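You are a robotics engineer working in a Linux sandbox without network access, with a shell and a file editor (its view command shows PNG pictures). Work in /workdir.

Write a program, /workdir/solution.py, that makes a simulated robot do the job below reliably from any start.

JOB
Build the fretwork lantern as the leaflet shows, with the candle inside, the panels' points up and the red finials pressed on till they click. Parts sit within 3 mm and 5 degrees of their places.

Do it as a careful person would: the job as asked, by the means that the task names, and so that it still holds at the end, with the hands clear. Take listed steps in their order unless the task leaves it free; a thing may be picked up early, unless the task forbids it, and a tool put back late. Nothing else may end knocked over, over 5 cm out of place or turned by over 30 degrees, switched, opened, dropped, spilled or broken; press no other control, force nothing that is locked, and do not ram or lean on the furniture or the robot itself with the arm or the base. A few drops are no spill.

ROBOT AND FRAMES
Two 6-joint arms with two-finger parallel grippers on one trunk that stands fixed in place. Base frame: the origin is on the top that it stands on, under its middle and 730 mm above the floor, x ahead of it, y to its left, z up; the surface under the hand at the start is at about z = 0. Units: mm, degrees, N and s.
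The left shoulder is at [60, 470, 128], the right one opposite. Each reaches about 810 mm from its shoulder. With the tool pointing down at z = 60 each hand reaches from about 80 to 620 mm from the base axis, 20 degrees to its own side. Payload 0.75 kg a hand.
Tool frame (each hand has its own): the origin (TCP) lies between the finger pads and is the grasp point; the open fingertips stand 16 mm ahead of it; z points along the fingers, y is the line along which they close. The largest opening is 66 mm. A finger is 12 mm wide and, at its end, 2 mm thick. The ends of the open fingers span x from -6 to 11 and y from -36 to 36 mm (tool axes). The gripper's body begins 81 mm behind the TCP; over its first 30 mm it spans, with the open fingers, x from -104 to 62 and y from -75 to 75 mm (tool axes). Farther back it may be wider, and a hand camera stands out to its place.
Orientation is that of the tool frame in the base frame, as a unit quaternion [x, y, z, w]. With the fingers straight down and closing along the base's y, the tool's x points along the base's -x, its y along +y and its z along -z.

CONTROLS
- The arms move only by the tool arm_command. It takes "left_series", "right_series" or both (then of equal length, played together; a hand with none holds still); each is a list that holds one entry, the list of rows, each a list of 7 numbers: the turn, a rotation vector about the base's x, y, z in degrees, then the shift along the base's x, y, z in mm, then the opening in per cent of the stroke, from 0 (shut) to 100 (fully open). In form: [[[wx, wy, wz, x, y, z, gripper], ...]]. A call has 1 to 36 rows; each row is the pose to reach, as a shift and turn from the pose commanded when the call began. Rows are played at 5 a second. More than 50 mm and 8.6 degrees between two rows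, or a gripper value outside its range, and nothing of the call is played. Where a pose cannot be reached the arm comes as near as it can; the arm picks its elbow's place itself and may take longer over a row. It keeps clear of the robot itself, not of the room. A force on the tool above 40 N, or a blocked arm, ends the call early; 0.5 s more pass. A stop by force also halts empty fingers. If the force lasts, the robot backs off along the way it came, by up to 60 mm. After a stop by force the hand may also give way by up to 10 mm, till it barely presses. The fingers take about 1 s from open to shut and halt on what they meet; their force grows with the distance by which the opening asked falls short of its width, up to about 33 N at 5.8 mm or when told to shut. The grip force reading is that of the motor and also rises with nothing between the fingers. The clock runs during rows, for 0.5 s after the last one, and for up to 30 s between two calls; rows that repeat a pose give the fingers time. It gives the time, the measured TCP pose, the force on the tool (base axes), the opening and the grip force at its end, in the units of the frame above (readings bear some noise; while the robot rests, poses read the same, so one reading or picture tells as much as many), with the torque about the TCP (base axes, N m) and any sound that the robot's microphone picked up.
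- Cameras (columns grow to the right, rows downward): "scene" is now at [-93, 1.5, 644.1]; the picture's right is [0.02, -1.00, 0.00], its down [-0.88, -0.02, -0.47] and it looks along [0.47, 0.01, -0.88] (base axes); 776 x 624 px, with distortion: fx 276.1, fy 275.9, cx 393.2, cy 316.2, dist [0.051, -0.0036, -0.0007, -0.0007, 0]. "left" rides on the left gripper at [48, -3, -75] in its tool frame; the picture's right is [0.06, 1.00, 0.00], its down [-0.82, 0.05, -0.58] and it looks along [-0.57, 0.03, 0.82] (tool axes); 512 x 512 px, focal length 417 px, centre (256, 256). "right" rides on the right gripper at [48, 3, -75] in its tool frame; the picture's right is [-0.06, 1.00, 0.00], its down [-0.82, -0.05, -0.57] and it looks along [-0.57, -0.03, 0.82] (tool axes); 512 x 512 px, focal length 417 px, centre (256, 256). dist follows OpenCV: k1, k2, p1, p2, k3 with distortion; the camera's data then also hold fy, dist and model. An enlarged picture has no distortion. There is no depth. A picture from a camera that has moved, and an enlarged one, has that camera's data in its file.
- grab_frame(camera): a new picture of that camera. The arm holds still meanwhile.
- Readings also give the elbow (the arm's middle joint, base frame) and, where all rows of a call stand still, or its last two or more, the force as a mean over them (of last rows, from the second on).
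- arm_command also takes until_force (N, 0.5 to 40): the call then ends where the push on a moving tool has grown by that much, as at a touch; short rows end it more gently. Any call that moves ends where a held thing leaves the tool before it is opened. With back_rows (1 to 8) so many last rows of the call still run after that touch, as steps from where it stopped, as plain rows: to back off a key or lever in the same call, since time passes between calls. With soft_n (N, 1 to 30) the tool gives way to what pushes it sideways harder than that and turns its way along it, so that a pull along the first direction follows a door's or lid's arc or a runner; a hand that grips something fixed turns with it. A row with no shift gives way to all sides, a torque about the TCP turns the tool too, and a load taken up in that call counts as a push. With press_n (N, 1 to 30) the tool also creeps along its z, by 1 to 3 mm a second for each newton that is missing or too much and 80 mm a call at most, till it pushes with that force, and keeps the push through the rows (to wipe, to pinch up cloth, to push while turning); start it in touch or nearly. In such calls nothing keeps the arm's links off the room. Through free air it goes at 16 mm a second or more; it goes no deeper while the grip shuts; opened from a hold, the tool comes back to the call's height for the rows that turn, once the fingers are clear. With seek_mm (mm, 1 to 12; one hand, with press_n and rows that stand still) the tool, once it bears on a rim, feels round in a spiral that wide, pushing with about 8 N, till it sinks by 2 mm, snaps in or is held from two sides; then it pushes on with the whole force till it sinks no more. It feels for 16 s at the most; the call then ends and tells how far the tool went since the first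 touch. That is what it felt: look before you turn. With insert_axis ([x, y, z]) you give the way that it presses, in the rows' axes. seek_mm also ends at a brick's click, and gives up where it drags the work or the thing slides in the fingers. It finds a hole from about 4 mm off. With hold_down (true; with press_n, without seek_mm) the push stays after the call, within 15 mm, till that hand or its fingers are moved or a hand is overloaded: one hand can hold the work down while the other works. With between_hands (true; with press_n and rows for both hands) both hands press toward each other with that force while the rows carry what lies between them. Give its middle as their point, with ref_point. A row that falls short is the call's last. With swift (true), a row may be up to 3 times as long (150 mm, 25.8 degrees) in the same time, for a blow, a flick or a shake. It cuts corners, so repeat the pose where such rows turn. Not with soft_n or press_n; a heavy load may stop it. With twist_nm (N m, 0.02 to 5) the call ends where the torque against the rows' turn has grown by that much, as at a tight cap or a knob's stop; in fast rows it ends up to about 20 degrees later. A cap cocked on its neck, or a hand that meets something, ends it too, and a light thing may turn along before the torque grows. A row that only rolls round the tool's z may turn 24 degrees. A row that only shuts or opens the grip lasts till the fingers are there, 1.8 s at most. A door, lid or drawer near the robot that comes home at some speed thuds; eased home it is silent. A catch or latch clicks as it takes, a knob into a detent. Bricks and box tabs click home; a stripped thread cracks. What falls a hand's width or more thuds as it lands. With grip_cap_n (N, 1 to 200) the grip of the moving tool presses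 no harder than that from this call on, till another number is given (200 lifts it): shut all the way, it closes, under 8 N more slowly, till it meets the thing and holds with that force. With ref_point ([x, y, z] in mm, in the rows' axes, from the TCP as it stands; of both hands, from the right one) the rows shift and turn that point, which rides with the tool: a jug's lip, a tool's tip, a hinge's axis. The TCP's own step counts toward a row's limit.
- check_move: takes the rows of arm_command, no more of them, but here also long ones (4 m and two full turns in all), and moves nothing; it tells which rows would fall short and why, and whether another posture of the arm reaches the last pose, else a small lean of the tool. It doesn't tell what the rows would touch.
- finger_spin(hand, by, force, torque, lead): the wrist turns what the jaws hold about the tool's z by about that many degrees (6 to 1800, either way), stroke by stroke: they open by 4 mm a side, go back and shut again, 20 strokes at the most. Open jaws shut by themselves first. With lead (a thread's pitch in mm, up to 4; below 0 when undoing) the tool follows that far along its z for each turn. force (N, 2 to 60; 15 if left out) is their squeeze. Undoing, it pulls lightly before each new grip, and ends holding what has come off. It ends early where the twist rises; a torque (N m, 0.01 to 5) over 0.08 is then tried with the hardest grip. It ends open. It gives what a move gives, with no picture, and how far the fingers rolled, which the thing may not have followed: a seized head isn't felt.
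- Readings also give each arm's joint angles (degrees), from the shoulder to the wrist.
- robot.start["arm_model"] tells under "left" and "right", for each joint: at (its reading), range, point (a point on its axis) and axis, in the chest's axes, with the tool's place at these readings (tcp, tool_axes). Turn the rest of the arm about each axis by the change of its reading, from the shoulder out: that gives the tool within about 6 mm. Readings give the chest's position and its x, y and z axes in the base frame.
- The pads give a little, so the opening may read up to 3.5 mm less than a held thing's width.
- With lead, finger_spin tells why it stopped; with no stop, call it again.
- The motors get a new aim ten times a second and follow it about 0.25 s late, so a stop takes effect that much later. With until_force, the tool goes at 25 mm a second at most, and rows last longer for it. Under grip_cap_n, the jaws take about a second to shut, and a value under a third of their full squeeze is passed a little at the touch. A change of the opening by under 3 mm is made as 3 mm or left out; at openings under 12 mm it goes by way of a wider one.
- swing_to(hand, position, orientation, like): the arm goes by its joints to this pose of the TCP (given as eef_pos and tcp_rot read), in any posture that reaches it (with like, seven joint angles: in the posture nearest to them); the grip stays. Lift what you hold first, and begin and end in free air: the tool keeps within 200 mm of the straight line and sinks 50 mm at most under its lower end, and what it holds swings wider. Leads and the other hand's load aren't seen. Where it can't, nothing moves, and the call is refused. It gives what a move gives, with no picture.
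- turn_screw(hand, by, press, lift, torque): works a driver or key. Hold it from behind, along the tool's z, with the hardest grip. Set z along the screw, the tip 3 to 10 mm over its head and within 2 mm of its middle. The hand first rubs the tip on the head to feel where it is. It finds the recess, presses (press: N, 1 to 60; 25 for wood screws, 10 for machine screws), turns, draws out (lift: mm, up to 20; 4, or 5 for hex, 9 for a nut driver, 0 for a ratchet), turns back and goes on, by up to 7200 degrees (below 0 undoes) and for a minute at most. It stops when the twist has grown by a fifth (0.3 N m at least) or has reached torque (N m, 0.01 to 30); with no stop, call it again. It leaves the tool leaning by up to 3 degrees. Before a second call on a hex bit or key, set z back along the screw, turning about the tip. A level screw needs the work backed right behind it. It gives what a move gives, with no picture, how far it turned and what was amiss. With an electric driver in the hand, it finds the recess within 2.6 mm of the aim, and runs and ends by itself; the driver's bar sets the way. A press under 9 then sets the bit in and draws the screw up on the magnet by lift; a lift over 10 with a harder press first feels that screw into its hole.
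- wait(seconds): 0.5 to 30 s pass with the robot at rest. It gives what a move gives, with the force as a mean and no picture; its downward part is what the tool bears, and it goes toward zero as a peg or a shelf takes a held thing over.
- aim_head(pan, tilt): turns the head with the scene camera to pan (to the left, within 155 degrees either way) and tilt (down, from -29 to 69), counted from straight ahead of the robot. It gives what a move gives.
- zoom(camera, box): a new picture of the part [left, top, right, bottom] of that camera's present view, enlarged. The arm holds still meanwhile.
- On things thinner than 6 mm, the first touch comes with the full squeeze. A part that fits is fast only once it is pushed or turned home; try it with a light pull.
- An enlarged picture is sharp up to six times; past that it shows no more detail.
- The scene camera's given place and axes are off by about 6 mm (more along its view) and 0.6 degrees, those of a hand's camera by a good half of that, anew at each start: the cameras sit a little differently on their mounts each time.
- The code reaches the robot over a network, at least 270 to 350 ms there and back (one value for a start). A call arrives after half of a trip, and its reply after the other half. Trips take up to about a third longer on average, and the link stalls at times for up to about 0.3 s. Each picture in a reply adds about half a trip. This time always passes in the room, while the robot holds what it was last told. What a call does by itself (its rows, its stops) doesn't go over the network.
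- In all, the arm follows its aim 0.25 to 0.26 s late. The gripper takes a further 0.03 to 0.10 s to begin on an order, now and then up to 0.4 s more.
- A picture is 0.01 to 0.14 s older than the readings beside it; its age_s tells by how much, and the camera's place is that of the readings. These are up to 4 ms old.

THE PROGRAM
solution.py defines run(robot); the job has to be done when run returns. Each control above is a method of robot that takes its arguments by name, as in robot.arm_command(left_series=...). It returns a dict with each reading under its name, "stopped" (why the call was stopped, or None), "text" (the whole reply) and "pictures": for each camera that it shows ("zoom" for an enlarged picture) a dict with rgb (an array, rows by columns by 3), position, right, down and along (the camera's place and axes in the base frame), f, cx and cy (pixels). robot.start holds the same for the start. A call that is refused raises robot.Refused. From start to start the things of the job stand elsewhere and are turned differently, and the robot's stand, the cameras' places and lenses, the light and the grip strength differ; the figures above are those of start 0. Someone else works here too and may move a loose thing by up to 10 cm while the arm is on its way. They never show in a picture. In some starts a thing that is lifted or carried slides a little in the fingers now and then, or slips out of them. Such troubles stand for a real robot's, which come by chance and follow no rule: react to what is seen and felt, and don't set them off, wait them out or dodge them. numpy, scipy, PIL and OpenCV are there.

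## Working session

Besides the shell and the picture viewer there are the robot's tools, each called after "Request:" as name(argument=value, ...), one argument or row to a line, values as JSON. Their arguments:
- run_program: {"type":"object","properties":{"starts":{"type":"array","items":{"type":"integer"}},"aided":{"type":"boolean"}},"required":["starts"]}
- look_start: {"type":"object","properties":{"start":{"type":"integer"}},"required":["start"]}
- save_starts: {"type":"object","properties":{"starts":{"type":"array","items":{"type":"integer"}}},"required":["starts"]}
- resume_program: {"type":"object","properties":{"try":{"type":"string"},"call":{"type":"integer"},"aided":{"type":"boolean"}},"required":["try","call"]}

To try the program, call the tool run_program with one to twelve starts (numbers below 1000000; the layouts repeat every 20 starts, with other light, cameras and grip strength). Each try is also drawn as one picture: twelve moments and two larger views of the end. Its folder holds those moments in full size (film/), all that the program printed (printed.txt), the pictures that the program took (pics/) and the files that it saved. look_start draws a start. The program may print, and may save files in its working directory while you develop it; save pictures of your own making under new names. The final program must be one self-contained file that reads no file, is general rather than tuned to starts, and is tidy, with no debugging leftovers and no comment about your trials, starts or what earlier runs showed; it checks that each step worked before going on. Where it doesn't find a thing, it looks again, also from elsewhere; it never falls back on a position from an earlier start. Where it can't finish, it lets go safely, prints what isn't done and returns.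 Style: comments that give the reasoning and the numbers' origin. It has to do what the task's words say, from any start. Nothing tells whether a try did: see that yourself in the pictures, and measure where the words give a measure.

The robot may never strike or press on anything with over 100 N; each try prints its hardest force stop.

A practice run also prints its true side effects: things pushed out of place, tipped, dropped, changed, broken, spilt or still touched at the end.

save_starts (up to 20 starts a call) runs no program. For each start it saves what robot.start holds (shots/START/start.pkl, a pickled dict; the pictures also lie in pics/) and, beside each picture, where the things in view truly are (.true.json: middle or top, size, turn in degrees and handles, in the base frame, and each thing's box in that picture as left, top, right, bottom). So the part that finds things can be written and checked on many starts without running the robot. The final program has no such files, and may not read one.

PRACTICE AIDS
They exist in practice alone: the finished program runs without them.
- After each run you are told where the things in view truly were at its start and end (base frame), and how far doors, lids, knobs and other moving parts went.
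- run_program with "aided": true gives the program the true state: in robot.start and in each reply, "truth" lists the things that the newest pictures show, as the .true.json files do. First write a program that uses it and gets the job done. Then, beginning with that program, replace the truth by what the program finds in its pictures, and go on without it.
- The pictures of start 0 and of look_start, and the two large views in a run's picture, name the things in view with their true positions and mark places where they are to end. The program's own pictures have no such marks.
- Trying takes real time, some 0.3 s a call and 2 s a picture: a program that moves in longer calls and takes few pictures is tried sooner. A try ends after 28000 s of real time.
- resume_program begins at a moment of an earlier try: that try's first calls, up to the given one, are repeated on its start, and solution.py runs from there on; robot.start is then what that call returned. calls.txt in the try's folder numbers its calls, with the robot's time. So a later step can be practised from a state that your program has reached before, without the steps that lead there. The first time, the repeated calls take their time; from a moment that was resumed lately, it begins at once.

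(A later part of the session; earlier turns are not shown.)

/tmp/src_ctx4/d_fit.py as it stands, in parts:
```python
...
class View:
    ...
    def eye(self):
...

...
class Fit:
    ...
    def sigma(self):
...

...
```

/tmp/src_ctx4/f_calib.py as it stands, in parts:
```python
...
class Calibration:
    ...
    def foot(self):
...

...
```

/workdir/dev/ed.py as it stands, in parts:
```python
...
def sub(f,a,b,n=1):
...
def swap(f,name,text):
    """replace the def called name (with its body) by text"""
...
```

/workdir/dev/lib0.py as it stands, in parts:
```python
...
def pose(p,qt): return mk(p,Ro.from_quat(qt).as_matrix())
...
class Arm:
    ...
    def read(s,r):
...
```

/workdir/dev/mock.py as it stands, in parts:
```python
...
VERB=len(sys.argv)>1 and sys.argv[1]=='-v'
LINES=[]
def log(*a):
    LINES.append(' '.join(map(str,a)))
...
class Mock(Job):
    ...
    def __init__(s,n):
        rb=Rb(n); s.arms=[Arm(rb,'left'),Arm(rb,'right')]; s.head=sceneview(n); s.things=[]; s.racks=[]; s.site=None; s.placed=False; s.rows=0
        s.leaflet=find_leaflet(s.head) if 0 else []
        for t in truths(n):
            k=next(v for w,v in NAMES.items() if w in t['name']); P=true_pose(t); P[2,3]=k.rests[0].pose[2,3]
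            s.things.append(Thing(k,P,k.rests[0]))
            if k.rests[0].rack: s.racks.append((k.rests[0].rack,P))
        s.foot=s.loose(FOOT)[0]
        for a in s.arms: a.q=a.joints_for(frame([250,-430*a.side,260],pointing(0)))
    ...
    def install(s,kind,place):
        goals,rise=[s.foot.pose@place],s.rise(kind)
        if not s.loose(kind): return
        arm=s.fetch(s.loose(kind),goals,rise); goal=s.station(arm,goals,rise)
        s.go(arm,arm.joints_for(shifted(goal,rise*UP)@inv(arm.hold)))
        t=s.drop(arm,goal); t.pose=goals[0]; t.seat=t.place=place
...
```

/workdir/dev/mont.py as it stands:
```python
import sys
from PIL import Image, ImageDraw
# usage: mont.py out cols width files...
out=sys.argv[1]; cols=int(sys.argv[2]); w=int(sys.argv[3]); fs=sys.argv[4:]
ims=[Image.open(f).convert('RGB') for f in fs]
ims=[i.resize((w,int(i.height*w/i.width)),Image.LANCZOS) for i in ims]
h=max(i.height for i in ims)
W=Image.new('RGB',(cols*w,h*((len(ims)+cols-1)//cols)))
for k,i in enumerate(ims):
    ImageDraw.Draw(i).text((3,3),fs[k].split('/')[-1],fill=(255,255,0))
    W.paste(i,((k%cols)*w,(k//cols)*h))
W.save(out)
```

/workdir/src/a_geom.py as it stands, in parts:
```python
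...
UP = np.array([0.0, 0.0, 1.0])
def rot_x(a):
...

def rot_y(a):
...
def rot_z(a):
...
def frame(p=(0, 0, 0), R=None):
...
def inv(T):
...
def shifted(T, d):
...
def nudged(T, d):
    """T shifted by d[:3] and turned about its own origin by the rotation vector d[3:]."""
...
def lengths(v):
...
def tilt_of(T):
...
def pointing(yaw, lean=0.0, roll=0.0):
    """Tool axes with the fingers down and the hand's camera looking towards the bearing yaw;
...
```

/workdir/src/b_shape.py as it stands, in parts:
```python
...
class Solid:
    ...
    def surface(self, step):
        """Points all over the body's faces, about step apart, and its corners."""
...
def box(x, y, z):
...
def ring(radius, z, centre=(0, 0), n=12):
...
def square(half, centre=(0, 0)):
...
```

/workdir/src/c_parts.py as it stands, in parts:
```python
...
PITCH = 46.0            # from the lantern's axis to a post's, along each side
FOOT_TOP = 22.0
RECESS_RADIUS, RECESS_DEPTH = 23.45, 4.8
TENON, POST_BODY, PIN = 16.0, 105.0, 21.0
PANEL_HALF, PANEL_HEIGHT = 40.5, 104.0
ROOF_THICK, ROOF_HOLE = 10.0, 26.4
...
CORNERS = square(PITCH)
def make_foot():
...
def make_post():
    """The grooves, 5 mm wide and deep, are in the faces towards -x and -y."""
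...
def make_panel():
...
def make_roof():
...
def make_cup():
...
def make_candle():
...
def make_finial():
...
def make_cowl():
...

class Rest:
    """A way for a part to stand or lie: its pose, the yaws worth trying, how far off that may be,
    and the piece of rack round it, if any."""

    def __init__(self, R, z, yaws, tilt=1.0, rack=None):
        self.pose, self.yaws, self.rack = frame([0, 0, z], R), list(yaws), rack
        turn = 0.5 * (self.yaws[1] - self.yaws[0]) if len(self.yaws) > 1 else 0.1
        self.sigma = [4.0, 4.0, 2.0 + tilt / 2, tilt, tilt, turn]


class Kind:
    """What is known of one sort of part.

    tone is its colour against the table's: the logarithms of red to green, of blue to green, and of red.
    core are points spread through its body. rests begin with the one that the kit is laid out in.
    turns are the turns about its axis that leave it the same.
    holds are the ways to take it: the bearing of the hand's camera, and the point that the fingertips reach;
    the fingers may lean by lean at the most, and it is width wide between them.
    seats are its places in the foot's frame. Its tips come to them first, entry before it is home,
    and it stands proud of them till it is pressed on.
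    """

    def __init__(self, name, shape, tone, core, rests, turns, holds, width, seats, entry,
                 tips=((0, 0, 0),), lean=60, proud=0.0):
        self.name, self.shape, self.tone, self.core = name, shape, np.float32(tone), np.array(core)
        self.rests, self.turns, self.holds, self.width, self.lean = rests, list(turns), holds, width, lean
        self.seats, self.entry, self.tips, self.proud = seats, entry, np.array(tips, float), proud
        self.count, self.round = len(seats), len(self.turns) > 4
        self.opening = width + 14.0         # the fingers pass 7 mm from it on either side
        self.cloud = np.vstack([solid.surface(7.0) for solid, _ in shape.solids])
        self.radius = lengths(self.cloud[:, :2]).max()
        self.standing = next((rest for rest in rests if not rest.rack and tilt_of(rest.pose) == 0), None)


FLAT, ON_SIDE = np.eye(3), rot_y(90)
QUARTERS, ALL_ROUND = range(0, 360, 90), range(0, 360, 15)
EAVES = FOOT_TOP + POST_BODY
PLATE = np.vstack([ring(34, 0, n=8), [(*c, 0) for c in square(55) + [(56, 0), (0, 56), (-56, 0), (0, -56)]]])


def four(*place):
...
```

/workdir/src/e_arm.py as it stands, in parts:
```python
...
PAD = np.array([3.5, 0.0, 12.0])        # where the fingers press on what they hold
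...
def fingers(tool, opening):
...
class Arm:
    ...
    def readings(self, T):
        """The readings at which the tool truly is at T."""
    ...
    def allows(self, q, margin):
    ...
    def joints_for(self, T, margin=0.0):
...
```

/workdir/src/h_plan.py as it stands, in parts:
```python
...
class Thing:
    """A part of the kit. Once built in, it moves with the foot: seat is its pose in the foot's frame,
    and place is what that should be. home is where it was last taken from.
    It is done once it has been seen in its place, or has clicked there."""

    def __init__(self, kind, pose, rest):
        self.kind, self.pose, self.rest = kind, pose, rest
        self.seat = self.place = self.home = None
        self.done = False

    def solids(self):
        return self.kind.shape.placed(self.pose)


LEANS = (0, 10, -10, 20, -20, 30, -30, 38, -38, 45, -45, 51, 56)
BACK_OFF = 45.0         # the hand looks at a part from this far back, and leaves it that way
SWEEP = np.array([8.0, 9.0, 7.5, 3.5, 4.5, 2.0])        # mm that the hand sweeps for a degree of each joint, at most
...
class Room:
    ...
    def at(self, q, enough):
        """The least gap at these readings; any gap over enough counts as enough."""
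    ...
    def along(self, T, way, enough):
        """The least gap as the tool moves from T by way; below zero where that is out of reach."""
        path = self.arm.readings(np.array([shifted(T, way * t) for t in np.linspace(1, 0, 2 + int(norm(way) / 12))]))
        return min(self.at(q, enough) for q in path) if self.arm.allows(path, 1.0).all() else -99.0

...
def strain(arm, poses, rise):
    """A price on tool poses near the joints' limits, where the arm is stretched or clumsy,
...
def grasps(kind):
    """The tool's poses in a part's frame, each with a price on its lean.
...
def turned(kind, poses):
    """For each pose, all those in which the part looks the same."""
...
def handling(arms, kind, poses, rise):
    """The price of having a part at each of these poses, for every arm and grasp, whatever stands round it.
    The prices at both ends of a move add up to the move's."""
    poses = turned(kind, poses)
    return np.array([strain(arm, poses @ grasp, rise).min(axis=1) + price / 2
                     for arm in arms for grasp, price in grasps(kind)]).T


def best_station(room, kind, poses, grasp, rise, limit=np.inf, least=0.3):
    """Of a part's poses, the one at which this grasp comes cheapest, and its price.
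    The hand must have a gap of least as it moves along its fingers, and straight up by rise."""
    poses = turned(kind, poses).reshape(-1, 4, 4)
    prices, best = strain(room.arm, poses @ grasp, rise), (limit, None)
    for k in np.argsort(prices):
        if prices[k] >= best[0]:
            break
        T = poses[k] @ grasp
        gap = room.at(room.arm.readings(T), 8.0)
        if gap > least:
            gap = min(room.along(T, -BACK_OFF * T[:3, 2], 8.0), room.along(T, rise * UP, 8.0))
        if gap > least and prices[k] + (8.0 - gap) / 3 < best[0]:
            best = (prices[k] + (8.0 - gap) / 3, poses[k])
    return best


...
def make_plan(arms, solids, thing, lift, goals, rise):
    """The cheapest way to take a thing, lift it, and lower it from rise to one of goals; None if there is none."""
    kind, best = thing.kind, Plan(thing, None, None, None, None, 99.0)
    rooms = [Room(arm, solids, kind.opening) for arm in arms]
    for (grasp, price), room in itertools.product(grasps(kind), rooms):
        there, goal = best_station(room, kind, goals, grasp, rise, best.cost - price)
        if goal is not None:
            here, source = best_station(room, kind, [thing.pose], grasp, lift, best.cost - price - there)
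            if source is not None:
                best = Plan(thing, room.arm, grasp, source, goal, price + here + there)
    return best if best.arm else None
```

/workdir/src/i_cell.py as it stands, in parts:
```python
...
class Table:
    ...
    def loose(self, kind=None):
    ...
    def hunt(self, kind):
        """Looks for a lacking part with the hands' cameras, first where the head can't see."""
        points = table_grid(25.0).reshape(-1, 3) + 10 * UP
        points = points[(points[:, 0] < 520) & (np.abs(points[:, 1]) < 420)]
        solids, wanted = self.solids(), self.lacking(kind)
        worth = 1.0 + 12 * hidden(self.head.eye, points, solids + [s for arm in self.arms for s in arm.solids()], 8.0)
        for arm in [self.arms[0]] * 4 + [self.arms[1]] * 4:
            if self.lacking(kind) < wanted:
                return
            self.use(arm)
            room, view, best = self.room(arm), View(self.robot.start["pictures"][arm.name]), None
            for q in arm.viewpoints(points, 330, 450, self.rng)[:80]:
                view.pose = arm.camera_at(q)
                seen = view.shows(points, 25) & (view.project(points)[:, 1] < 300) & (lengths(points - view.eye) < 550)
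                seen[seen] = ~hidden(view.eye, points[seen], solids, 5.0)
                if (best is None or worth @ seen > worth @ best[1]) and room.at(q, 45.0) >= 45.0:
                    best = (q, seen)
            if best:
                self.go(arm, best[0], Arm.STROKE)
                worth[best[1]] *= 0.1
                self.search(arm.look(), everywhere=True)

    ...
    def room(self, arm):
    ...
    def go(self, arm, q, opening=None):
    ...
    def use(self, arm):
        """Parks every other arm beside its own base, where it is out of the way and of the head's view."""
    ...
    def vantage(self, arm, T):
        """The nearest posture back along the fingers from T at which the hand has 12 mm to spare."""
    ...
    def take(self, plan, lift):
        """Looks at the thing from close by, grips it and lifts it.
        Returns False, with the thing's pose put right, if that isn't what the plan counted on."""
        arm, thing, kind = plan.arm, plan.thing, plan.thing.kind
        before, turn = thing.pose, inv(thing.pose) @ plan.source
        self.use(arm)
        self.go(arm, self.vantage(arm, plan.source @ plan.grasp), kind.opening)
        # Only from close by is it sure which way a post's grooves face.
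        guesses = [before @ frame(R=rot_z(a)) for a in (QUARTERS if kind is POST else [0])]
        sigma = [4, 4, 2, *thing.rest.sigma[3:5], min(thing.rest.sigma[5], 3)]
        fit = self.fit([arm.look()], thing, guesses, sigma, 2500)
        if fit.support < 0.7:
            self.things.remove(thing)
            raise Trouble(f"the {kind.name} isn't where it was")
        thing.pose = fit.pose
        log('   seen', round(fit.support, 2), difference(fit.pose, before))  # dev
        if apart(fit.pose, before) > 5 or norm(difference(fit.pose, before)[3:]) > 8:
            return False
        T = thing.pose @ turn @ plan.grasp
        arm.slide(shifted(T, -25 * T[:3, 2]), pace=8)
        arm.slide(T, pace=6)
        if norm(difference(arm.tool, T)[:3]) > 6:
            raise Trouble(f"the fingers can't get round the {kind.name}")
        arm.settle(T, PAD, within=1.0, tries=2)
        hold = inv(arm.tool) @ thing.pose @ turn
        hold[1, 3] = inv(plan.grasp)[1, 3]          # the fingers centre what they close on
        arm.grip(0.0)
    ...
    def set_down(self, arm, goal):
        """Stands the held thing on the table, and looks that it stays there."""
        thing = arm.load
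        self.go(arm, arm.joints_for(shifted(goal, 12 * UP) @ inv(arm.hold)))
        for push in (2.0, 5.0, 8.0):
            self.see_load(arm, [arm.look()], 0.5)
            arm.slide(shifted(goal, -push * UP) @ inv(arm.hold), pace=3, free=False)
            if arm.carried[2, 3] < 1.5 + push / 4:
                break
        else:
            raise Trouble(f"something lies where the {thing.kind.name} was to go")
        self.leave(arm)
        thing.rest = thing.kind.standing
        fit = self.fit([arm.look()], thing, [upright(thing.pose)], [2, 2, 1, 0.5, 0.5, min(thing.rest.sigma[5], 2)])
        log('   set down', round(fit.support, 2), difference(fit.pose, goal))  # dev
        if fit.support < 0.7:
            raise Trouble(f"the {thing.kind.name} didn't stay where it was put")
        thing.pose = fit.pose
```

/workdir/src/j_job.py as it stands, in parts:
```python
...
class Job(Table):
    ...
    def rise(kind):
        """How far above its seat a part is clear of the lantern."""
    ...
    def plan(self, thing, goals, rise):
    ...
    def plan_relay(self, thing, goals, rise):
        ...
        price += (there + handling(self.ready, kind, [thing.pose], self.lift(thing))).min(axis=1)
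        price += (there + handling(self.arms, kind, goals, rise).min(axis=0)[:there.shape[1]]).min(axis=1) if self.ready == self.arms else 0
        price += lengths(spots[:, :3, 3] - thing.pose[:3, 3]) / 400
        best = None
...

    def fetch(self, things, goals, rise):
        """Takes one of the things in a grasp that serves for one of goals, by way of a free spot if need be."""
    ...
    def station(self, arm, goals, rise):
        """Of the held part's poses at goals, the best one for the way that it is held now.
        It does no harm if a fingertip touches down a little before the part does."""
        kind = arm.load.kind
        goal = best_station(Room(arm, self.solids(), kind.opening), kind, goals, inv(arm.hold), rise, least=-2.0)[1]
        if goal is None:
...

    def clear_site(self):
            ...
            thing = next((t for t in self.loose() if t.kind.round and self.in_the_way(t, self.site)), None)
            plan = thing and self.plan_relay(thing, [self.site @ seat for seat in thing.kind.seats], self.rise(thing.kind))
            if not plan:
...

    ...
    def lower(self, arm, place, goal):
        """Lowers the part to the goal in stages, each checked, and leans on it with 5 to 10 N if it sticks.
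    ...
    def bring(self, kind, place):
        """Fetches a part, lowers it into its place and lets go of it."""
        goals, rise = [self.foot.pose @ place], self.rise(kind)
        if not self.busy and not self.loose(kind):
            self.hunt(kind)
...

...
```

```bash
cd /workdir; python3 dev/mont.py /tmp/m.png 4 380 runs/030_start6/fit/0334.jpg runs/030_start6/fit/0339.jpg runs/030_start6/fit/0341.jpg runs/030_start6/fit/0342.jpg runs/030_start6/fit/0349.jpg runs/030_start6/fit/0350.jpg runs/030_start6/fit/0357.jpg runs/030_start6/fit/0358.jpg; dev/lg 030 6 343 360; grep -E "^(334|339|341|342|349) panel" runs/030_start6/fits.txt | sed -E 's/ +/ /g'
```

```text
350 764 try 1 miss [-1.49 -0.03 -3.79] -3.4 turn [0.02 0.58 0.07] F [0.6, -1.6, 0.5] reg [0.26 0.13 0.04]
351 769 lower 87 0.0 [-0.14 0.4 86.71 -0.08 0.18 -0.1 ] [1.4, -2.5, 0.3]
352 773 lower 59 0.0 [-0.22 1.61 58.63 0.18 0.12 0.1 ] [0.7, -1.6, 0.7]
353 777 lower 31 0.0 [-0.54 1.34 31.69 0.28 0.2 -0.14] [0.2, -0.2, 0.3]
354 781 lower 0 3.0 [0.18 -0.55 0.83 -0.18 -0.13 0.02] [-0.4, -0.8, 4.5]
358 785 left at 0.89 98 [-0.61 0.53 -0.05 -0.24 0.15 -0.11] 2
358 785 panel direct left 0.4 lean 10 [303.0, 221.8, 6.0, 1.9, 0.8, 0.7] [207.2, 54.8, 22.0, -0.0, -0.0, -105.3]
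360 791 seen 0.9 [-0.37 2.94 -1.54 1.06 0.98 -0.31]
334 panel 0.93 334:86/92 moved [-0.09 3.66 -1.45 1.6 0.72 -0.43] sd [2.23 0.34 0.91 0.18 1.26 0.16]
339 panel 0.53 339:49/90 moved [ 0.11 -1.41 -0.72 -0.09 1.25 -0.98] sd [0.3 0.19 1.31 0.1 0.21 0.16]
339 panel 0.74 339:86/124 moved [-12.86 -0.85 -3.75 -0.09 9.25 0.17] sd [0.53 0.18 1.63 0.08 0.34 0.16]
339 panel 0.61 339:76/123 moved [-8.44 -0.72 -0.62 -0.14 6.64 -0.2 ] sd [0.41 0.19 1.72 0.09 0.26 0.15]
339 panel 0.71 339:94/132 moved [-12.88 -0.33 -0.67 -0.27 8.7 0.43] sd [0.32 0.12 0.28 0.08 0.2 0.09]
341 panel 0.64 341:101/125 342:52/116 moved [-2.63 1.02 -0.74 0.76 2.19 0.26] sd [0.23 0.1 0.33 0.06 0.14 0.1 ]
341 panel 0.90 341:123/139 342:107/117 moved [-4.06 1.42 -5.11 0.89 3.56 0.6 ] sd [0.19 0.06 0.15 0.04 0.1 0.06]
341 panel 0.90 341:123/139 342:107/117 moved [-4.04 1.42 -0.14 0.89 3.56 0.6 ] sd [0.19 0.06 0.15 0.04 0.1 0.06]
341 panel 0.90 341:123/139 342:107/117 moved [-4.02 1.43 4.84 0.89 3.56 0.6 ] sd [0.19 0.06 0.15 0.04 0.1 0.06]
349 panel 0.86 349:115/122 350:77/102 moved [-1.05 0.23 0.43 0.09 0.44 0.04] sd [0.22 0.08 0.15 0.05 0.11 0.06]
349 panel 0.91 349:106/122 350:97/102 moved [-0.32 0.32 2.16 0.15 -0.27 0.09] sd [0.21 0.07 0.25 0.05 0.12 0.06]
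349 panel 0.91 349:106/122 350:97/102 moved [-0.3 0.33 7.09 0.16 -0.27 0.09] sd [0.21 0.07 0.25 0.05 0.12 0.06]
349 panel 0.71 349:99/121 350:60/100 moved [-0.92 0.2 6.47 -0.02 0.41 0.16] sd [0.3 0.08 0.28 0.06 0.22 0.07]
```

View /tmp/m.png

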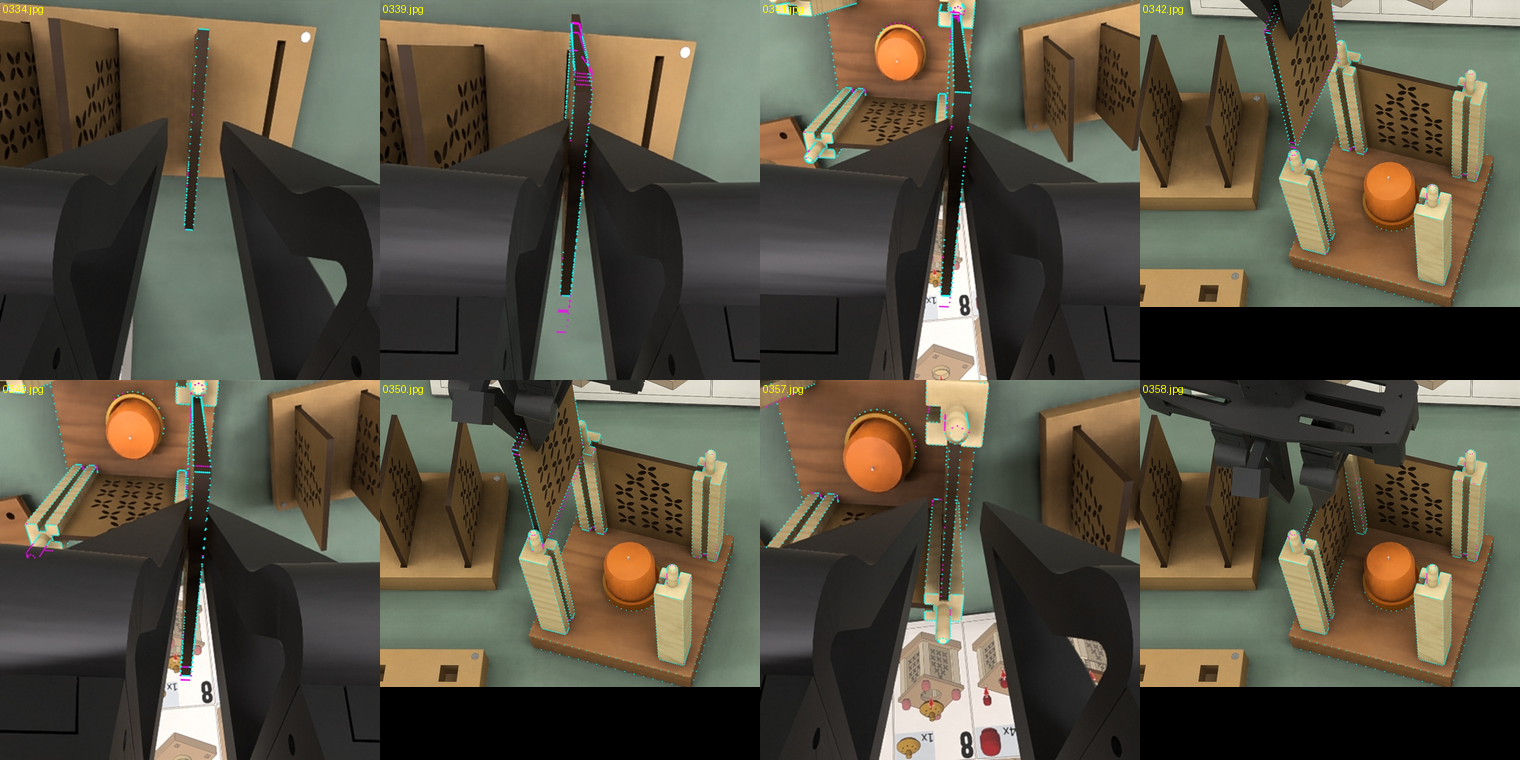

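```bash
cd /workdir; sed -n 1,148p src/b_shape.py; sed -n '/^def spread_about/,/^$/p' src/*.py | head -12; sed -n '/^def fit_pose/,$p' src/d_fit.py
```

```text
# ----------------------------------------------------------------------------
# Shapes: the edges that a camera can see of a part, and the solids that hide things.
# ----------------------------------------------------------------------------
class Solid:
    """A convex body, given by its corners."""

    def __init__(self, corners):
        self.corners = np.asarray(corners, float)
        hull = ConvexHull(self.corners)
        self.planes = hull.equations[np.unique(hull.equations.round(4), axis=0, return_index=True)[1]]
        self.triangles = self.corners[hull.simplices]

    def surface(self, step):
        """Points all over the body's faces, about step apart, and its corners."""
        points = []
        for a, b, c in self.triangles:
            n = int(np.ceil(1.5 * lengths([a - b, b - c, c - a]).max() / step))
            points += [a + (i * (b - a) + j * (c - a)) / n for i in range(n + 1) for j in range(n + 1 - i)]
        points = np.array(points)
        return np.vstack([self.corners, points[np.unique(np.round(points / step), axis=0, return_index=True)[1]]])

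    def hides(self, eye, points, margin):
        """Which points lie behind the body, grown by margin, as seen from eye."""
        start = self.planes[:, :3] @ eye + self.planes[:, 3] - margin
        slope = (points - eye) @ self.planes[:, :3].T
        slope[np.abs(slope) < 1e-9] = 1e-9
        t = -start / slope
        enter = np.where(slope < 0, t, 0).max(axis=1)
        leave = np.where(slope > 0, t, 1).min(axis=1)
        return (enter < leave) & (enter < 1)

    def distance(self, points):
        """A lower bound on each point's distance from the body; below zero inside."""
        return (points @ self.planes[:, :3].T + self.planes[:, 3]).max(axis=1)


def box(x, y, z):
    return Solid(list(itertools.product(x, y, z)))


def ring(radius, z, centre=(0, 0), n=12):
    a = np.arange(n) * 2 * np.pi / n
    return np.c_[centre[0] + radius * np.cos(a), centre[1] + radius * np.sin(a), np.full(n, float(z))]


class Shape:
    """Points along a part's edges, each with the edge's direction and its kind.

    An edge has the material on its left, seen from outside the part. Kind RIM says that the
    other side is a hole, which is the darker side; kind EDGE says nothing about the sides.
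    """
    EDGE, RIM = 0, 1

    def __init__(self):
        self.samples = np.zeros((0, 8))     # point, direction, kind, weight
        self.turned = []                    # round bodies, whose edges depend on the point of view
        self.solids = []                    # (solid, pose)

    def _add(self, points, directions, kind, weight):
        extra = np.tile([kind, weight], (len(points), 1))
        self.samples = np.vstack([self.samples, np.c_[points, directions, extra]])

    def line(self, a, b, step=3.0, kind=EDGE, weight=1.0):
        a, b = np.array(a, float), np.array(b, float)
        n = max(1, round(norm(b - a) / step))
        t = (np.arange(n)[:, None] + 1.0) / (n + 1.0)
        self._add(a + t * (b - a), np.tile(unit(b - a), (n, 1)), kind, weight)

    def outline(self, corners, z, **how):
        for a, b in zip(corners, corners[1:] + corners[:1]):
            self.line((*a, z), (*b, z), **how)

    def circle(self, radius, z, centre=(0, 0), step=3.0, kind=EDGE, weight=1.0):
        points = ring(radius, z, centre, max(8, round(2 * np.pi * radius / step)))
        along = unit(np.cross(UP, points - (*centre, z)))
        self._add(points, -along if kind == self.RIM else along, kind, weight)

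    def lathe(self, profile, creases=(), step=2.0):
        """A convex body of revolution about z through the (radius, z) pairs of profile, from the bottom up.
        It shows its outline, and an edge all round at the pairs whose numbers are in creases."""
        self.turned.append((np.array(profile, float), creases, step, np.eye(4)))
        self.add_solid(Solid(np.vstack([ring(r, z, n=16) for r, z in profile])))

    def add_solid(self, solid):
        self.solids.append((solid, np.eye(4)))

    def joined(self, other, T):
        """This shape together with another one at the pose T in it."""
        both = Shape()
        moved = other.samples.copy()
        moved[:, :3] = apply(T, moved[:, :3])
        moved[:, 3:6] = moved[:, 3:6] @ T[:3, :3].T
        both.samples = np.vstack([self.samples, moved])
        both.turned = self.turned + [(*rest, T @ P) for *rest, P in other.turned]
        both.solids = self.solids + [(s, T @ P) for s, P in other.solids]
        return both

    def placed(self, T):
        return [(s, T @ P) for s, P in self.solids]

    def seen_from(self, eye):
        """The samples, with the outlines that the round surfaces show from eye (in the part's frame)."""
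        rows = [self.samples]
        for profile, creases, step, P in self.turned:
            points, directions = outline_of(profile, creases, step, apply(inv(P), eye))
            rest = np.tile([self.EDGE, 1.0], (len(points), 1))
            rows.append(np.c_[apply(P, points), directions @ P[:3, :3].T, rest])
        return np.vstack(rows)


def outline_of(profile, creases, step, eye):
    """Points and directions along the edges that a body of revolution shows from eye."""
    normals = np.vstack([[0, -1], unit(np.diff(profile, axis=0))[:, ::-1] * (1, -1), [0, 1]])
    bearing, far = np.arctan2(eye[1], eye[0]), max(np.hypot(eye[0], eye[1]), 1e-6)
    points, directions = [], []
    for k, (r, z) in enumerate(profile):
        # A circle of the profile is an outline where one face beside it turns to the eye and the other away.
        circle = ring(r, z, n=max(8, round(2 * np.pi * r / step)))
        out = unit(circle * (1, 1, 0))
        below, above = (n_r * (out @ eye - r) + n_z * (eye[2] - z) > 0 for n_r, n_z in normals[k:k + 2])
        shown = (below | above) if k in creases else (below != above)
        points.append(circle[shown])
        directions.append(np.cross(UP, out[shown]))
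        # So are the two lines of the cone above it where its normal is square to the line of sight.
        n_r, n_z = normals[k + 1]
        c = (n_r * r + n_z * (z - eye[2])) / (n_r * far) if abs(n_r) > 1e-6 else 2.0
        if abs(c) < 0.98:
            n = max(1, round(norm(profile[k + 1] - profile[k]) / step))
            t = (np.arange(n)[:, None] + 0.5) / n
            for a in (bearing - np.arccos(c), bearing + np.arccos(c)):
                low, high = (np.array([p * np.cos(a), p * np.sin(a), h]) for p, h in profile[k:k + 2])
                points.append(low + t * (high - low))
                directions.append(np.tile(unit(high - low), (n, 1)))
    return np.vstack(points), np.vstack(directions)


def hidden(eye, points, solids, margin):
    out = np.zeros(len(points), bool)
    for solid, T in solids:
        back = inv(T)
        out |= solid.hides(apply(back, eye), apply(back, points), margin)
    return out


def square(half, centre=(0, 0)):
    return [(centre[0] + half * i, centre[1] + half * j) for i, j in ((1, 1), (-1, 1), (-1, -1), (1, -1))]

def spread_about(pivot, T, sigma):
    """The covariance of the pose T, if it may shift along and turn about the axes of pivot by sigma."""
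    J = np.eye(6)
    J[:3, 3:] = np.radians(np.cross(np.eye(3), T[:3, 3] - pivot[:3, 3])).T
    root = J @ np.kron(np.eye(2), pivot[:3, :3]) * sigma
    return root @ root.T

def fit_pose(views, shape, guess, sigma, others=(), tries=1500):
    """The pose near guess at which the shape's edges lie on the pictures' edges.

    sigma says how far off the guess may be: six standard deviations (shift, turn) or a covariance.
    Many poses drawn from that spread are scored first, since a part's edges run close beside
    one another and a plain descent would settle on the wrong one.
    """
    prior = np.diag(np.square(sigma, dtype=float)) if np.ndim(sigma) == 1 else np.array(sigma)
    stiffness, root = np.linalg.inv(prior), np.linalg.cholesky(prior)
    rng = np.random.default_rng(0)
    T, result = guess, Fit(guess, prior, 0.0, 0)
    for share, draws in ((1.0, tries), (0.35, tries // 3), (0.08, 0), (0.02, 0)):
        found = [m for m in (Matches(v, shape, T, others, share * root) for v in views) if m.count]
        if sum(m.count for m in found) < 6:
            return Fit(guess, prior, 0.0, 0)
        J, offset, strength, doubt, scale, rows = (
            np.concatenate([getattr(m, k) for m in found])
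            for k in ("jacobian", "offset", "strength", "doubt", "scale", "rows"))
        weight = rows[:, 7]
        sharp = np.hypot(0.55, 0.1 * scale)         # pixels: blur, and 0.1 mm for the model
        moved = difference(T, guess)

        def agreement(d, width):
            miss = offset - (d @ J.T)[..., None]
            return strength * np.exp(-0.5 * (miss / width[:, None]) ** 2)

        def score(d, width):
            far = np.einsum("...i,ij,...j", d + moved, stiffness, d + moved)
            return agreement(d, width).max(axis=-1) @ weight - 0.004 * weight.sum() * far

        def descend(d, widths):
            for width in widths:
                agree = agreement(d, width)
                total = agree.sum(axis=1)
                target = (agree * offset).sum(axis=1) / (total + 1e-9)
                # Neighbouring samples share their errors, so about three count as one.
                w = weight * total / (total + 0.3) / width ** 2 / 3
                H = J.T @ (J * w[:, None]) + stiffness
                d = np.linalg.solve(H, J.T @ (w * target) - stiffness @ moved)
            return d, H

        starts = np.zeros((1, 6))
        if draws:
            drawn = (rng.standard_normal((draws, 6)) @ (share * root).T).astype(np.float32)
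            marks = np.concatenate([score(part, np.hypot(sharp, 0.25 * doubt))
                                    for part in np.array_split(drawn, 1 + draws // 200)])
            starts = np.vstack([starts, drawn[np.argsort(-marks)[:10]]])
        widths = [np.hypot(sharp, k * doubt) for k in (0.25, 0.25, 0.15, 0.1, 0.05, 0, 0, 0)]
        d, H = max((descend(d, widths) for d in starts), key=lambda r: score(r[0], sharp))
        T = nudged(T, d)
        hits = (np.abs(offset - (J @ d)[:, None]) < 2 * sharp[:, None]) & (strength > 0.25)
        result = Fit(T, np.linalg.inv(H), float(hits.any(axis=1) @ weight / weight.sum()), len(weight))
    return result
```

```bash
cd /workdir; cat dev/ed.py; cp -r src /tmp/src_ctx5; python3 - <<'E'
import sys; sys.path.insert(0,'dev')
from ed import *
f='src/c_parts.py'
s=open(f).read()
a=s.index('class Rest:')
s=s[:a]+'''class Rest:
    """A way for a part to stand or lie: its pose, the yaws worth trying, how far off its height and its tilt may be,
    and the piece of rack round it, if any."""

    def __init__(self, R, z, yaws, height=0.8, tilt=1.0, rack=None):
        self.pose, self.yaws, self.rack = frame([0, 0, z], R), list(yaws), rack
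        turn = 0.5 * (self.yaws[1] - self.yaws[0]) if len(self.yaws) > 1 else 0.1
        self.sigma = [4.0, 4.0, height, tilt, tilt, turn]


class Kind:
    """What is known of one sort of part.

    tone is its colour against the table's: the logarithms of red to green, of blue to green, and of red.
    core are points spread through its body. rests begin with the one that the kit is laid out in.
    turns are the turns about its axis that leave it the same.
    holds are the ways to take it, and it is width wide between the fingers.
    seats are its places in the foot's frame. Its tips come to them first, entry before it is home,
    and the fingers let go of it proud above them.
    """

    def __init__(self, name, shape, tone, core, rests, turns, holds, width, seats, entry, tips=((0, 0, 0),), proud=0.0):
        self.name, self.shape, self.tone, self.core = name, shape, np.float32(tone), np.array(core)
        self.rests, self.turns, self.holds, self.width = rests, list(turns), holds, width
        self.seats, self.entry, self.tips, self.proud = seats, entry, np.array(tips, float), proud
        self.count, self.round = len(seats), len(self.turns) > 4
        self.opening = width + 14.0         # the fingers pass 7 mm from it on either side
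        self.cloud = np.vstack([solid.surface(7.0) for solid, _ in shape.solids])
        self.radius = lengths(self.cloud[:, :2]).max()
        self.standing = next((rest for rest in rests if not rest.rack and tilt_of(rest.pose) == 0), None)


FLAT, ON_SIDE = np.eye(3), rot_y(90)
QUARTERS, ALL_ROUND = range(0, 360, 90), range(0, 360, 15)
LEANS = (0, 10, -10, 20, -20, 30, -30, 38, -38, 45, -45, 51, 56)    # beyond these the hand meets the table
EAVES = FOOT_TOP + POST_BODY
PLATE = np.vstack([ring(34, 0, n=8), [(*c, 0) for c in square(55) + [(56, 0), (0, 56), (-56, 0), (0, -56)]]])


def four(*place):
    return [frame(R=rot_z(a)) @ frame(place) for a in QUARTERS]


def reaching(point, bearings=(0,), leans=LEANS, price=0.0):
    """Holds in which the fingertips reach to a point of the part, with the hand's camera at these bearings.
    They reach as far down as they can, since a part may slide in the fingers."""
    return [(point, bearing, lean, price + (lean / 22) ** 2) for lean in leans for bearing in bearings]


# The foot and the roof are wider than the fingers open, so they are pinched between their edge and their hole.
FOOT = Kind("foot", make_foot(), (0.46, -0.28, 0.3), PLATE + 20 * UP,
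            rests=[Rest(FLAT, 0, range(0, 90, 10), height=2.5)], turns=QUARTERS,
            holds=reaching((0, (64 + RECESS_RADIUS) / 2, FOOT_TOP - 4.0), (0, 180), LEANS[:7]),
            width=64 - RECESS_RADIUS, seats=[frame()], entry=0.0)
CUP = Kind("cup", make_cup(), (0.42, -0.76, 0.1), np.vstack([ring(17, 7, n=8), ring(7, 4, n=4)]),
           rests=[Rest(FLAT, 0, [0])], turns=ALL_ROUND, holds=reaching((0, 0, 4.0)), width=46.0,
           seats=[frame([0, 0, FOOT_TOP - RECESS_DEPTH])], entry=RECESS_DEPTH, proud=1.5)
CANDLE = Kind("candle", make_candle(), (0.58, -0.6, 0.6), np.vstack([ring(13, z, n=6) for z in (6, 32)]),
              rests=[Rest(FLAT, 0, [0]), Rest(ON_SIDE, 19, range(0, 360, 30))], turns=ALL_ROUND,
              holds=reaching((0, 0, 15.0)), width=38.0, seats=[frame([0, 0, FOOT_TOP - RECESS_DEPTH + 3])], entry=11.0)
POST = Kind("post", make_post(), (0.23, -0.17, 0.38),
            [(x, y, z) for z in (5, 35, 70, 100) for x, y in square(6.5)] + [(0, 0, 115)],
            rests=[Rest(FLAT, 20, range(0, 360, 30), rack=box((-27, 27), (-27, 27), (-20, -0.5)))]
            + [Rest(ON_SIDE @ rot_z(a), 10, range(0, 360, 15)) for a in QUARTERS],
            turns=[0], holds=reaching((0, 0, 76.0), QUARTERS), width=20.0,
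            seats=four(PITCH, PITCH, FOOT_TOP), entry=TENON, tips=[(0, 0, -TENON)])
# A panel stands in its rack with the point of its fretwork up. Its holds are those that fit between two posts.
PANEL = Kind("panel", make_panel(), (0.4, -0.29, -0.4), [(x, 0, z) for x in (-35, 0, 35) for z in (25, 50, 75, 99)],
             rests=[Rest(FLAT, 4, range(0, 180, 12), 1.5, 2.0, rack=box((-51, 51), (-28, 28), (-4, 16))),
                    Rest(rot_x(90), 2, range(0, 360, 12))], turns=(0, 180),
             holds=reaching((-15, 0, 72.0), leans=(0, -10, -20)) + reaching((-15, 0, 60.0), leans=[-10], price=0.1)
             + reaching((-15, 0, 82.0), leans=(-20, -30, -38), price=0.5) + reaching((-4, 0, 72.0), leans=[10], price=0.5),
             width=4.0, seats=four(0, PITCH, FOOT_TOP), entry=POST_BODY, tips=[(-PANEL_HALF, 0, 0), (PANEL_HALF, 0, 0)])
ROOF = Kind("roof", make_roof(), (0.46, -0.28, 0.3), PLATE + 8 * UP,
            rests=[Rest(FLAT, 12, range(0, 90, 10), 3.0, 2.0, rack=box((-50, 50), (-50, 50), (-12, -7))),
                   Rest(FLAT, 0, range(0, 90, 10), 4.0, 4.0)], turns=QUARTERS,
            holds=[hold for z, price in ((-3.0, 0), (1.5, 2))
                   for hold in reaching((0, (62 + ROOF_HOLE) / 2, z), (0, 180), LEANS[:7], price)],
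            width=62 - ROOF_HOLE, seats=[frame([0, 0, EAVES])], entry=PIN, tips=[(*c, 0) for c in CORNERS])
FINIAL = Kind("finial", make_finial(), (1.2, 0.17, 0.35), np.vstack([ring(6, z, n=4) for z in (6, 17)]),
              rests=[Rest(FLAT, 0, [0]), Rest(ON_SIDE, 11, range(0, 360, 30))], turns=ALL_ROUND,
              holds=reaching((0, 0, 2.5)), width=22.0, seats=four(PITCH, PITCH, EAVES + ROOF_THICK),
              entry=PIN - ROOF_THICK, proud=1.8)
COWL = Kind("cowl", make_cowl(), (0.35, -0.62, 0.1), np.vstack([ring(24, 10, n=8), ring(13, 17, n=4), [(0, 0, 30)]]),
            rests=[Rest(FLAT, 0, [0])], turns=ALL_ROUND, holds=reaching((0, 0, 22.0)), width=15.0,
            seats=[frame([0, 0, EAVES + ROOF_THICK - 7])], entry=7.0)
KIT = (FOOT, CUP, CANDLE, POST, PANEL, ROOF, FINIAL, COWL)      # in the leaflet's order
'''
open(f,'w').write(s)
f='src/h_plan.py'
sub(f,'LEANS = (0, 10, -10, 20, -20, 30, -30, 38, -38, 45, -45, 51, 56)\n','')
sub(f,'''    It is done once it has been seen in its place, or has clicked there."""
''','''    It is done once it has been seen in its place, or has clicked there.
    tried are the arms and grasps with which it has been gone for where it is."""
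''')
sub(f,"        self.done = False\n","        self.done, self.tried = False, []\n")
swap(f,'strain','''def strain(arm, poses, rise, margin=2.0):
    """A price on tool poses near the joints' limits, where the arm is stretched or clumsy, at the pose itself
    and rise above it. Poses with the palm within 190 mm of the arm's own base are often refused."""
    prices = []
    for T in (poses, shifted(poses, rise * UP)):
        q = arm.readings(T)
        waist, _, elbow, roll, bend, spin = np.moveaxis(q, -1, 0)
        palm = lengths(T[..., :3, 3] - 80 * T[..., :3, 2] - (arm.shoulder - 28 * UP))
        over = np.stack([waist - 68, 48 - elbow, abs(roll) - 80, 30 - bend, bend - 112, abs(spin) - 140, 195 - palm], axis=-1)
        price = np.maximum(over, 0) ** 2 @ (1 / np.array([72, 168, 600, 144, 120, 300, 144]))
        prices.append(np.where(arm.allows(q, margin), price + (roll / 150) ** 2 + (spin / 250) ** 2, np.inf))
    return np.maximum(*prices)
''')
swap(f,'grasps','''def grasps(holds):
    """The tool's poses in a part's frame, each with its price.
    A leaning fingertip is raised so that its corner goes no lower."""
    for point, bearing, lean, price in holds:
        R, a = pointing(bearing, lean), np.radians(lean)
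        yield frame(np.add(point, (4.0 * abs(np.cos(a)) + 5.5 * abs(np.sin(a))) * UP) - R @ PAD, R), price
''')
sub(f,"in grasps(kind)]).T","in grasps(kind.holds)]).T")
swap(f,'best_station','''def best_station(room, kind, poses, grasp, rise, limit=np.inf, held=False):
    """Of a part's poses, the one at which this grasp comes cheapest, and its price. The hand must be free there,
    and to move along its fingers and straight up by rise; coming near to what is under its tips costs nothing.
    A plan keeps some margin, which may be used up once the part is held: a fingertip may then touch down first."""
    poses = turned(kind, poses).reshape(-1, 4, 4)
    least, margin = (-3.0, 0.0) if held else (0.3, 2.0)
    prices, best = strain(room.arm, poses @ grasp, rise, margin), (limit, None)
    for k in np.argsort(prices):
        if prices[k] >= best[0]:
            break
        gap = room.at(room.arm.readings(poses[k] @ grasp), 8.0)
        if gap > least:
            T = shifted(poses[k] @ grasp, 5 * UP)
            gap = min(room.along(T, (5 - BACK_OFF) * T[:3, 2], 8.0), room.along(T, (rise - 5) * UP, 8.0))
        if gap > least and prices[k] + (8.0 - gap) / 3 < best[0]:
            best = (prices[k] + (8.0 - gap) / 3, poses[k])
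    return best
''')
sub(f,"self.arm.allows(path, 1.0).all()","self.arm.allows(path, 0.0).all()")
sub(f,'''itertools.product(grasps(kind), rooms):
''','''itertools.product(grasps(kind.holds), rooms):
        price += 2.0 * sum(arm is room.arm and np.allclose(grasp, other) for arm, other in thing.tried)
''')
f='src/i_cell.py'
sub(f,"        sigma = [4, 4, 2, *thing.rest.sigma[3:5], min(thing.rest.sigma[5], 3)]","        sigma = [*thing.rest.sigma[:5], min(thing.rest.sigma[5], 3)]")
sub(f,'''        self.use(arm)
        self.go(arm, self.vantage(''','''        self.use(arm)
        thing.tried.append((arm, plan.grasp))
        self.go(arm, self.vantage(''')
sub(f,'''[3:]) > 8:
            return False''','''[3:]) > 8:
            thing.tried.pop()
            return False''')
sub(f,"        thing.rest = thing.kind.standing\n","        thing.rest, thing.tried = thing.kind.standing, []\n")
f='src/j_job.py'
sub(f,'''        """Of the held part's poses at goals, the best one for the way that it is held now.
        It does no harm if a fingertip touches down a little before the part does."""''','''        """Of the held part's poses at goals, the best one for the way that it is held now."""''')
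sub(f,"rise, least=-2.0)[1]","rise, held=True)[1]")
sub(f,'''        goals, rise = [self.foot.pose @ place], self.rise(kind)
''','''        goals, rise = [shifted(self.foot.pose @ place, kind.proud * UP)], self.rise(kind) - kind.proud
''')
sub(f,'''        price += (there + handling(self.arms, kind, goals, rise).min(axis=0)[:there.shape[1]]).min(axis=1) if self.ready == self.arms else 0
''','''        price += (handling(self.arms, kind, spots, 12) + handling(self.arms, kind, goals, rise).min(axis=0)).min(axis=1)
''')
sub(f,"[self.site @ seat for seat in thing.kind.seats], self.rise","[shifted(self.site @ seat, thing.kind.proud * UP) for seat in thing.kind.seats], self.rise")
sub('dev/mock.py',"goals,rise=[s.foot.pose@place],s.rise(kind)","goals,rise=[shifted(s.foot.pose@place,kind.proud*UP)],s.rise(kind)-kind.proud")
sub('dev/mock.py',"arm=s.fetch(s.loose(kind),goals,rise); goal","arm=s.fetch(s.loose(kind),goals,rise); H=arm.hold; bad=0\n        for i in range(12):\n            arm.hold=frame(PAD)@nudged(frame(),RNG.normal(size=6)*(1.5,.5,1.5,.5,1.5,.5))@frame(-PAD)@H\n            try: s.go.__func__; g=s.station(arm,goals,rise); assert arm.joints_for(shifted(g,rise*UP)@inv(arm.hold)) is not None\n            except Trouble: bad+=1\n        if bad: s.bad.append((kind.name,bad))\n        arm.hold=H; goal")
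sub('dev/mock.py',"s.rows=0\n","s.rows=0; s.bad=[]\n")
sub('dev/mock.py',"LINES=[]\n","LINES=[]; RNG=np.random.default_rng(0)\n")
sub('dev/mock.py',"err,'\\n    '","err,j.bad or '','\\n    '")
E
(OMP_NUM_THREADS=1 python3 dev/mock.py 0 1 2 3 4 5 6 7 8 9 > /tmp/m1.txt 2>&1 &  OMP_NUM_THREADS=1 python3 dev/mock.py 10 11 12 13 14 15 16 17 18 19 > /tmp/m2.txt 2>&1; wait); cat /tmp/m1.txt /tmp/m2.txt
```

```text
import re
def sub(f,a,b,n=1):
    p='/workdir/src/'+f; s=open(p).read()
    assert s.count(a)>=1,(f,a)
    assert n is None or s.count(a)==n,(f,a,s.count(a))
    open(p,'w').write(s.replace(a,b))
def swap(f,name,text):
    """replace the def called name (with its body) by text"""
    p='/workdir/src/'+f; L=open(p).read().split('\n')
    i=[k for k,l in enumerate(L) if re.match(r'\s*def %s\('%name,l)]; assert len(i)==1,(name,i); i=i[0]
    ind=len(L[i])-len(L[i].lstrip()); j=i+1
    while j<len(L) and (not L[j].strip() or len(L[j])-len(L[j].lstrip())>ind): j+=1
    while not L[j-1].strip(): j-=1
    if not text.strip():
        while j<len(L) and not L[j].strip(): j+=1
    open(p,'w').write('\n'.join(L[:i]+(text.strip('\n').split('\n') if text.strip() else [])+L[j:]))
Traceback (most recent call last):
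  File "/workdir/dev/mock.py", line 44, in <module>
    j.choose_site(); t1=time.time()-t0; j.place_foot()
    ~~~~~~~~~~~~~^^
  File "/workdir/src/j_job.py", line 45, in choose_site
    sources = [handling(self.arms, kind, [thing.pose], self.lift(thing))[0] for thing in self.loose(kind)]
               ~~~~~~~~^^^^^^^^^^^^^^^^^^^^^^^^^^^^^^^^^^^^^^^^^^^^^^^^^
  File "/workdir/src/h_plan.py", line 153, in handling
    for arm in arms for grasp, price in grasps(kind)]).T
                                        ~~~~~~^^^^^^
  File "/workdir/src/h_plan.py", line 137, in grasps
    for lean, (bearing, point) in itertools.product(LEANS, kind.holds):
              ^^^^^^^^^^^^^^^^
ValueError: too many values to unpack (expected 2)
Traceback (most recent call last):
  File "/workdir/dev/mock.py", line 44, in <module>
    j.choose_site(); t1=time.time()-t0; j.place_foot()
    ~~~~~~~~~~~~~^^
  File "/workdir/src/j_job.py", line 45, in choose_site
    sources = [handling(self.arms, kind, [thing.pose], self.lift(thing))[0] for thing in self.loose(kind)]
               ~~~~~~~~^^^^^^^^^^^^^^^^^^^^^^^^^^^^^^^^^^^^^^^^^^^^^^^^^
  File "/workdir/src/h_plan.py", line 153, in handling
    for arm in arms for grasp, price in grasps(kind)]).T
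                                        ~~~~~~^^^^^^
  File "/workdir/src/h_plan.py", line 137, in grasps
    for lean, (bearing, point) in itertools.product(LEANS, kind.holds):
              ^^^^^^^^^^^^^^^^
ValueError: too many values to unpack (expected 2)Traceback (most recent call last):
  File "<stdin>", line 96, in <module>
  File "/workdir/dev/ed.py", line 3, in sub
    p='/workdir/src/'+f; s=open(p).read()
                           ~~~~^^^
FileNotFoundError: [Errno 2] No such file or directory: '/workdir/src/src/h_plan.py'
```

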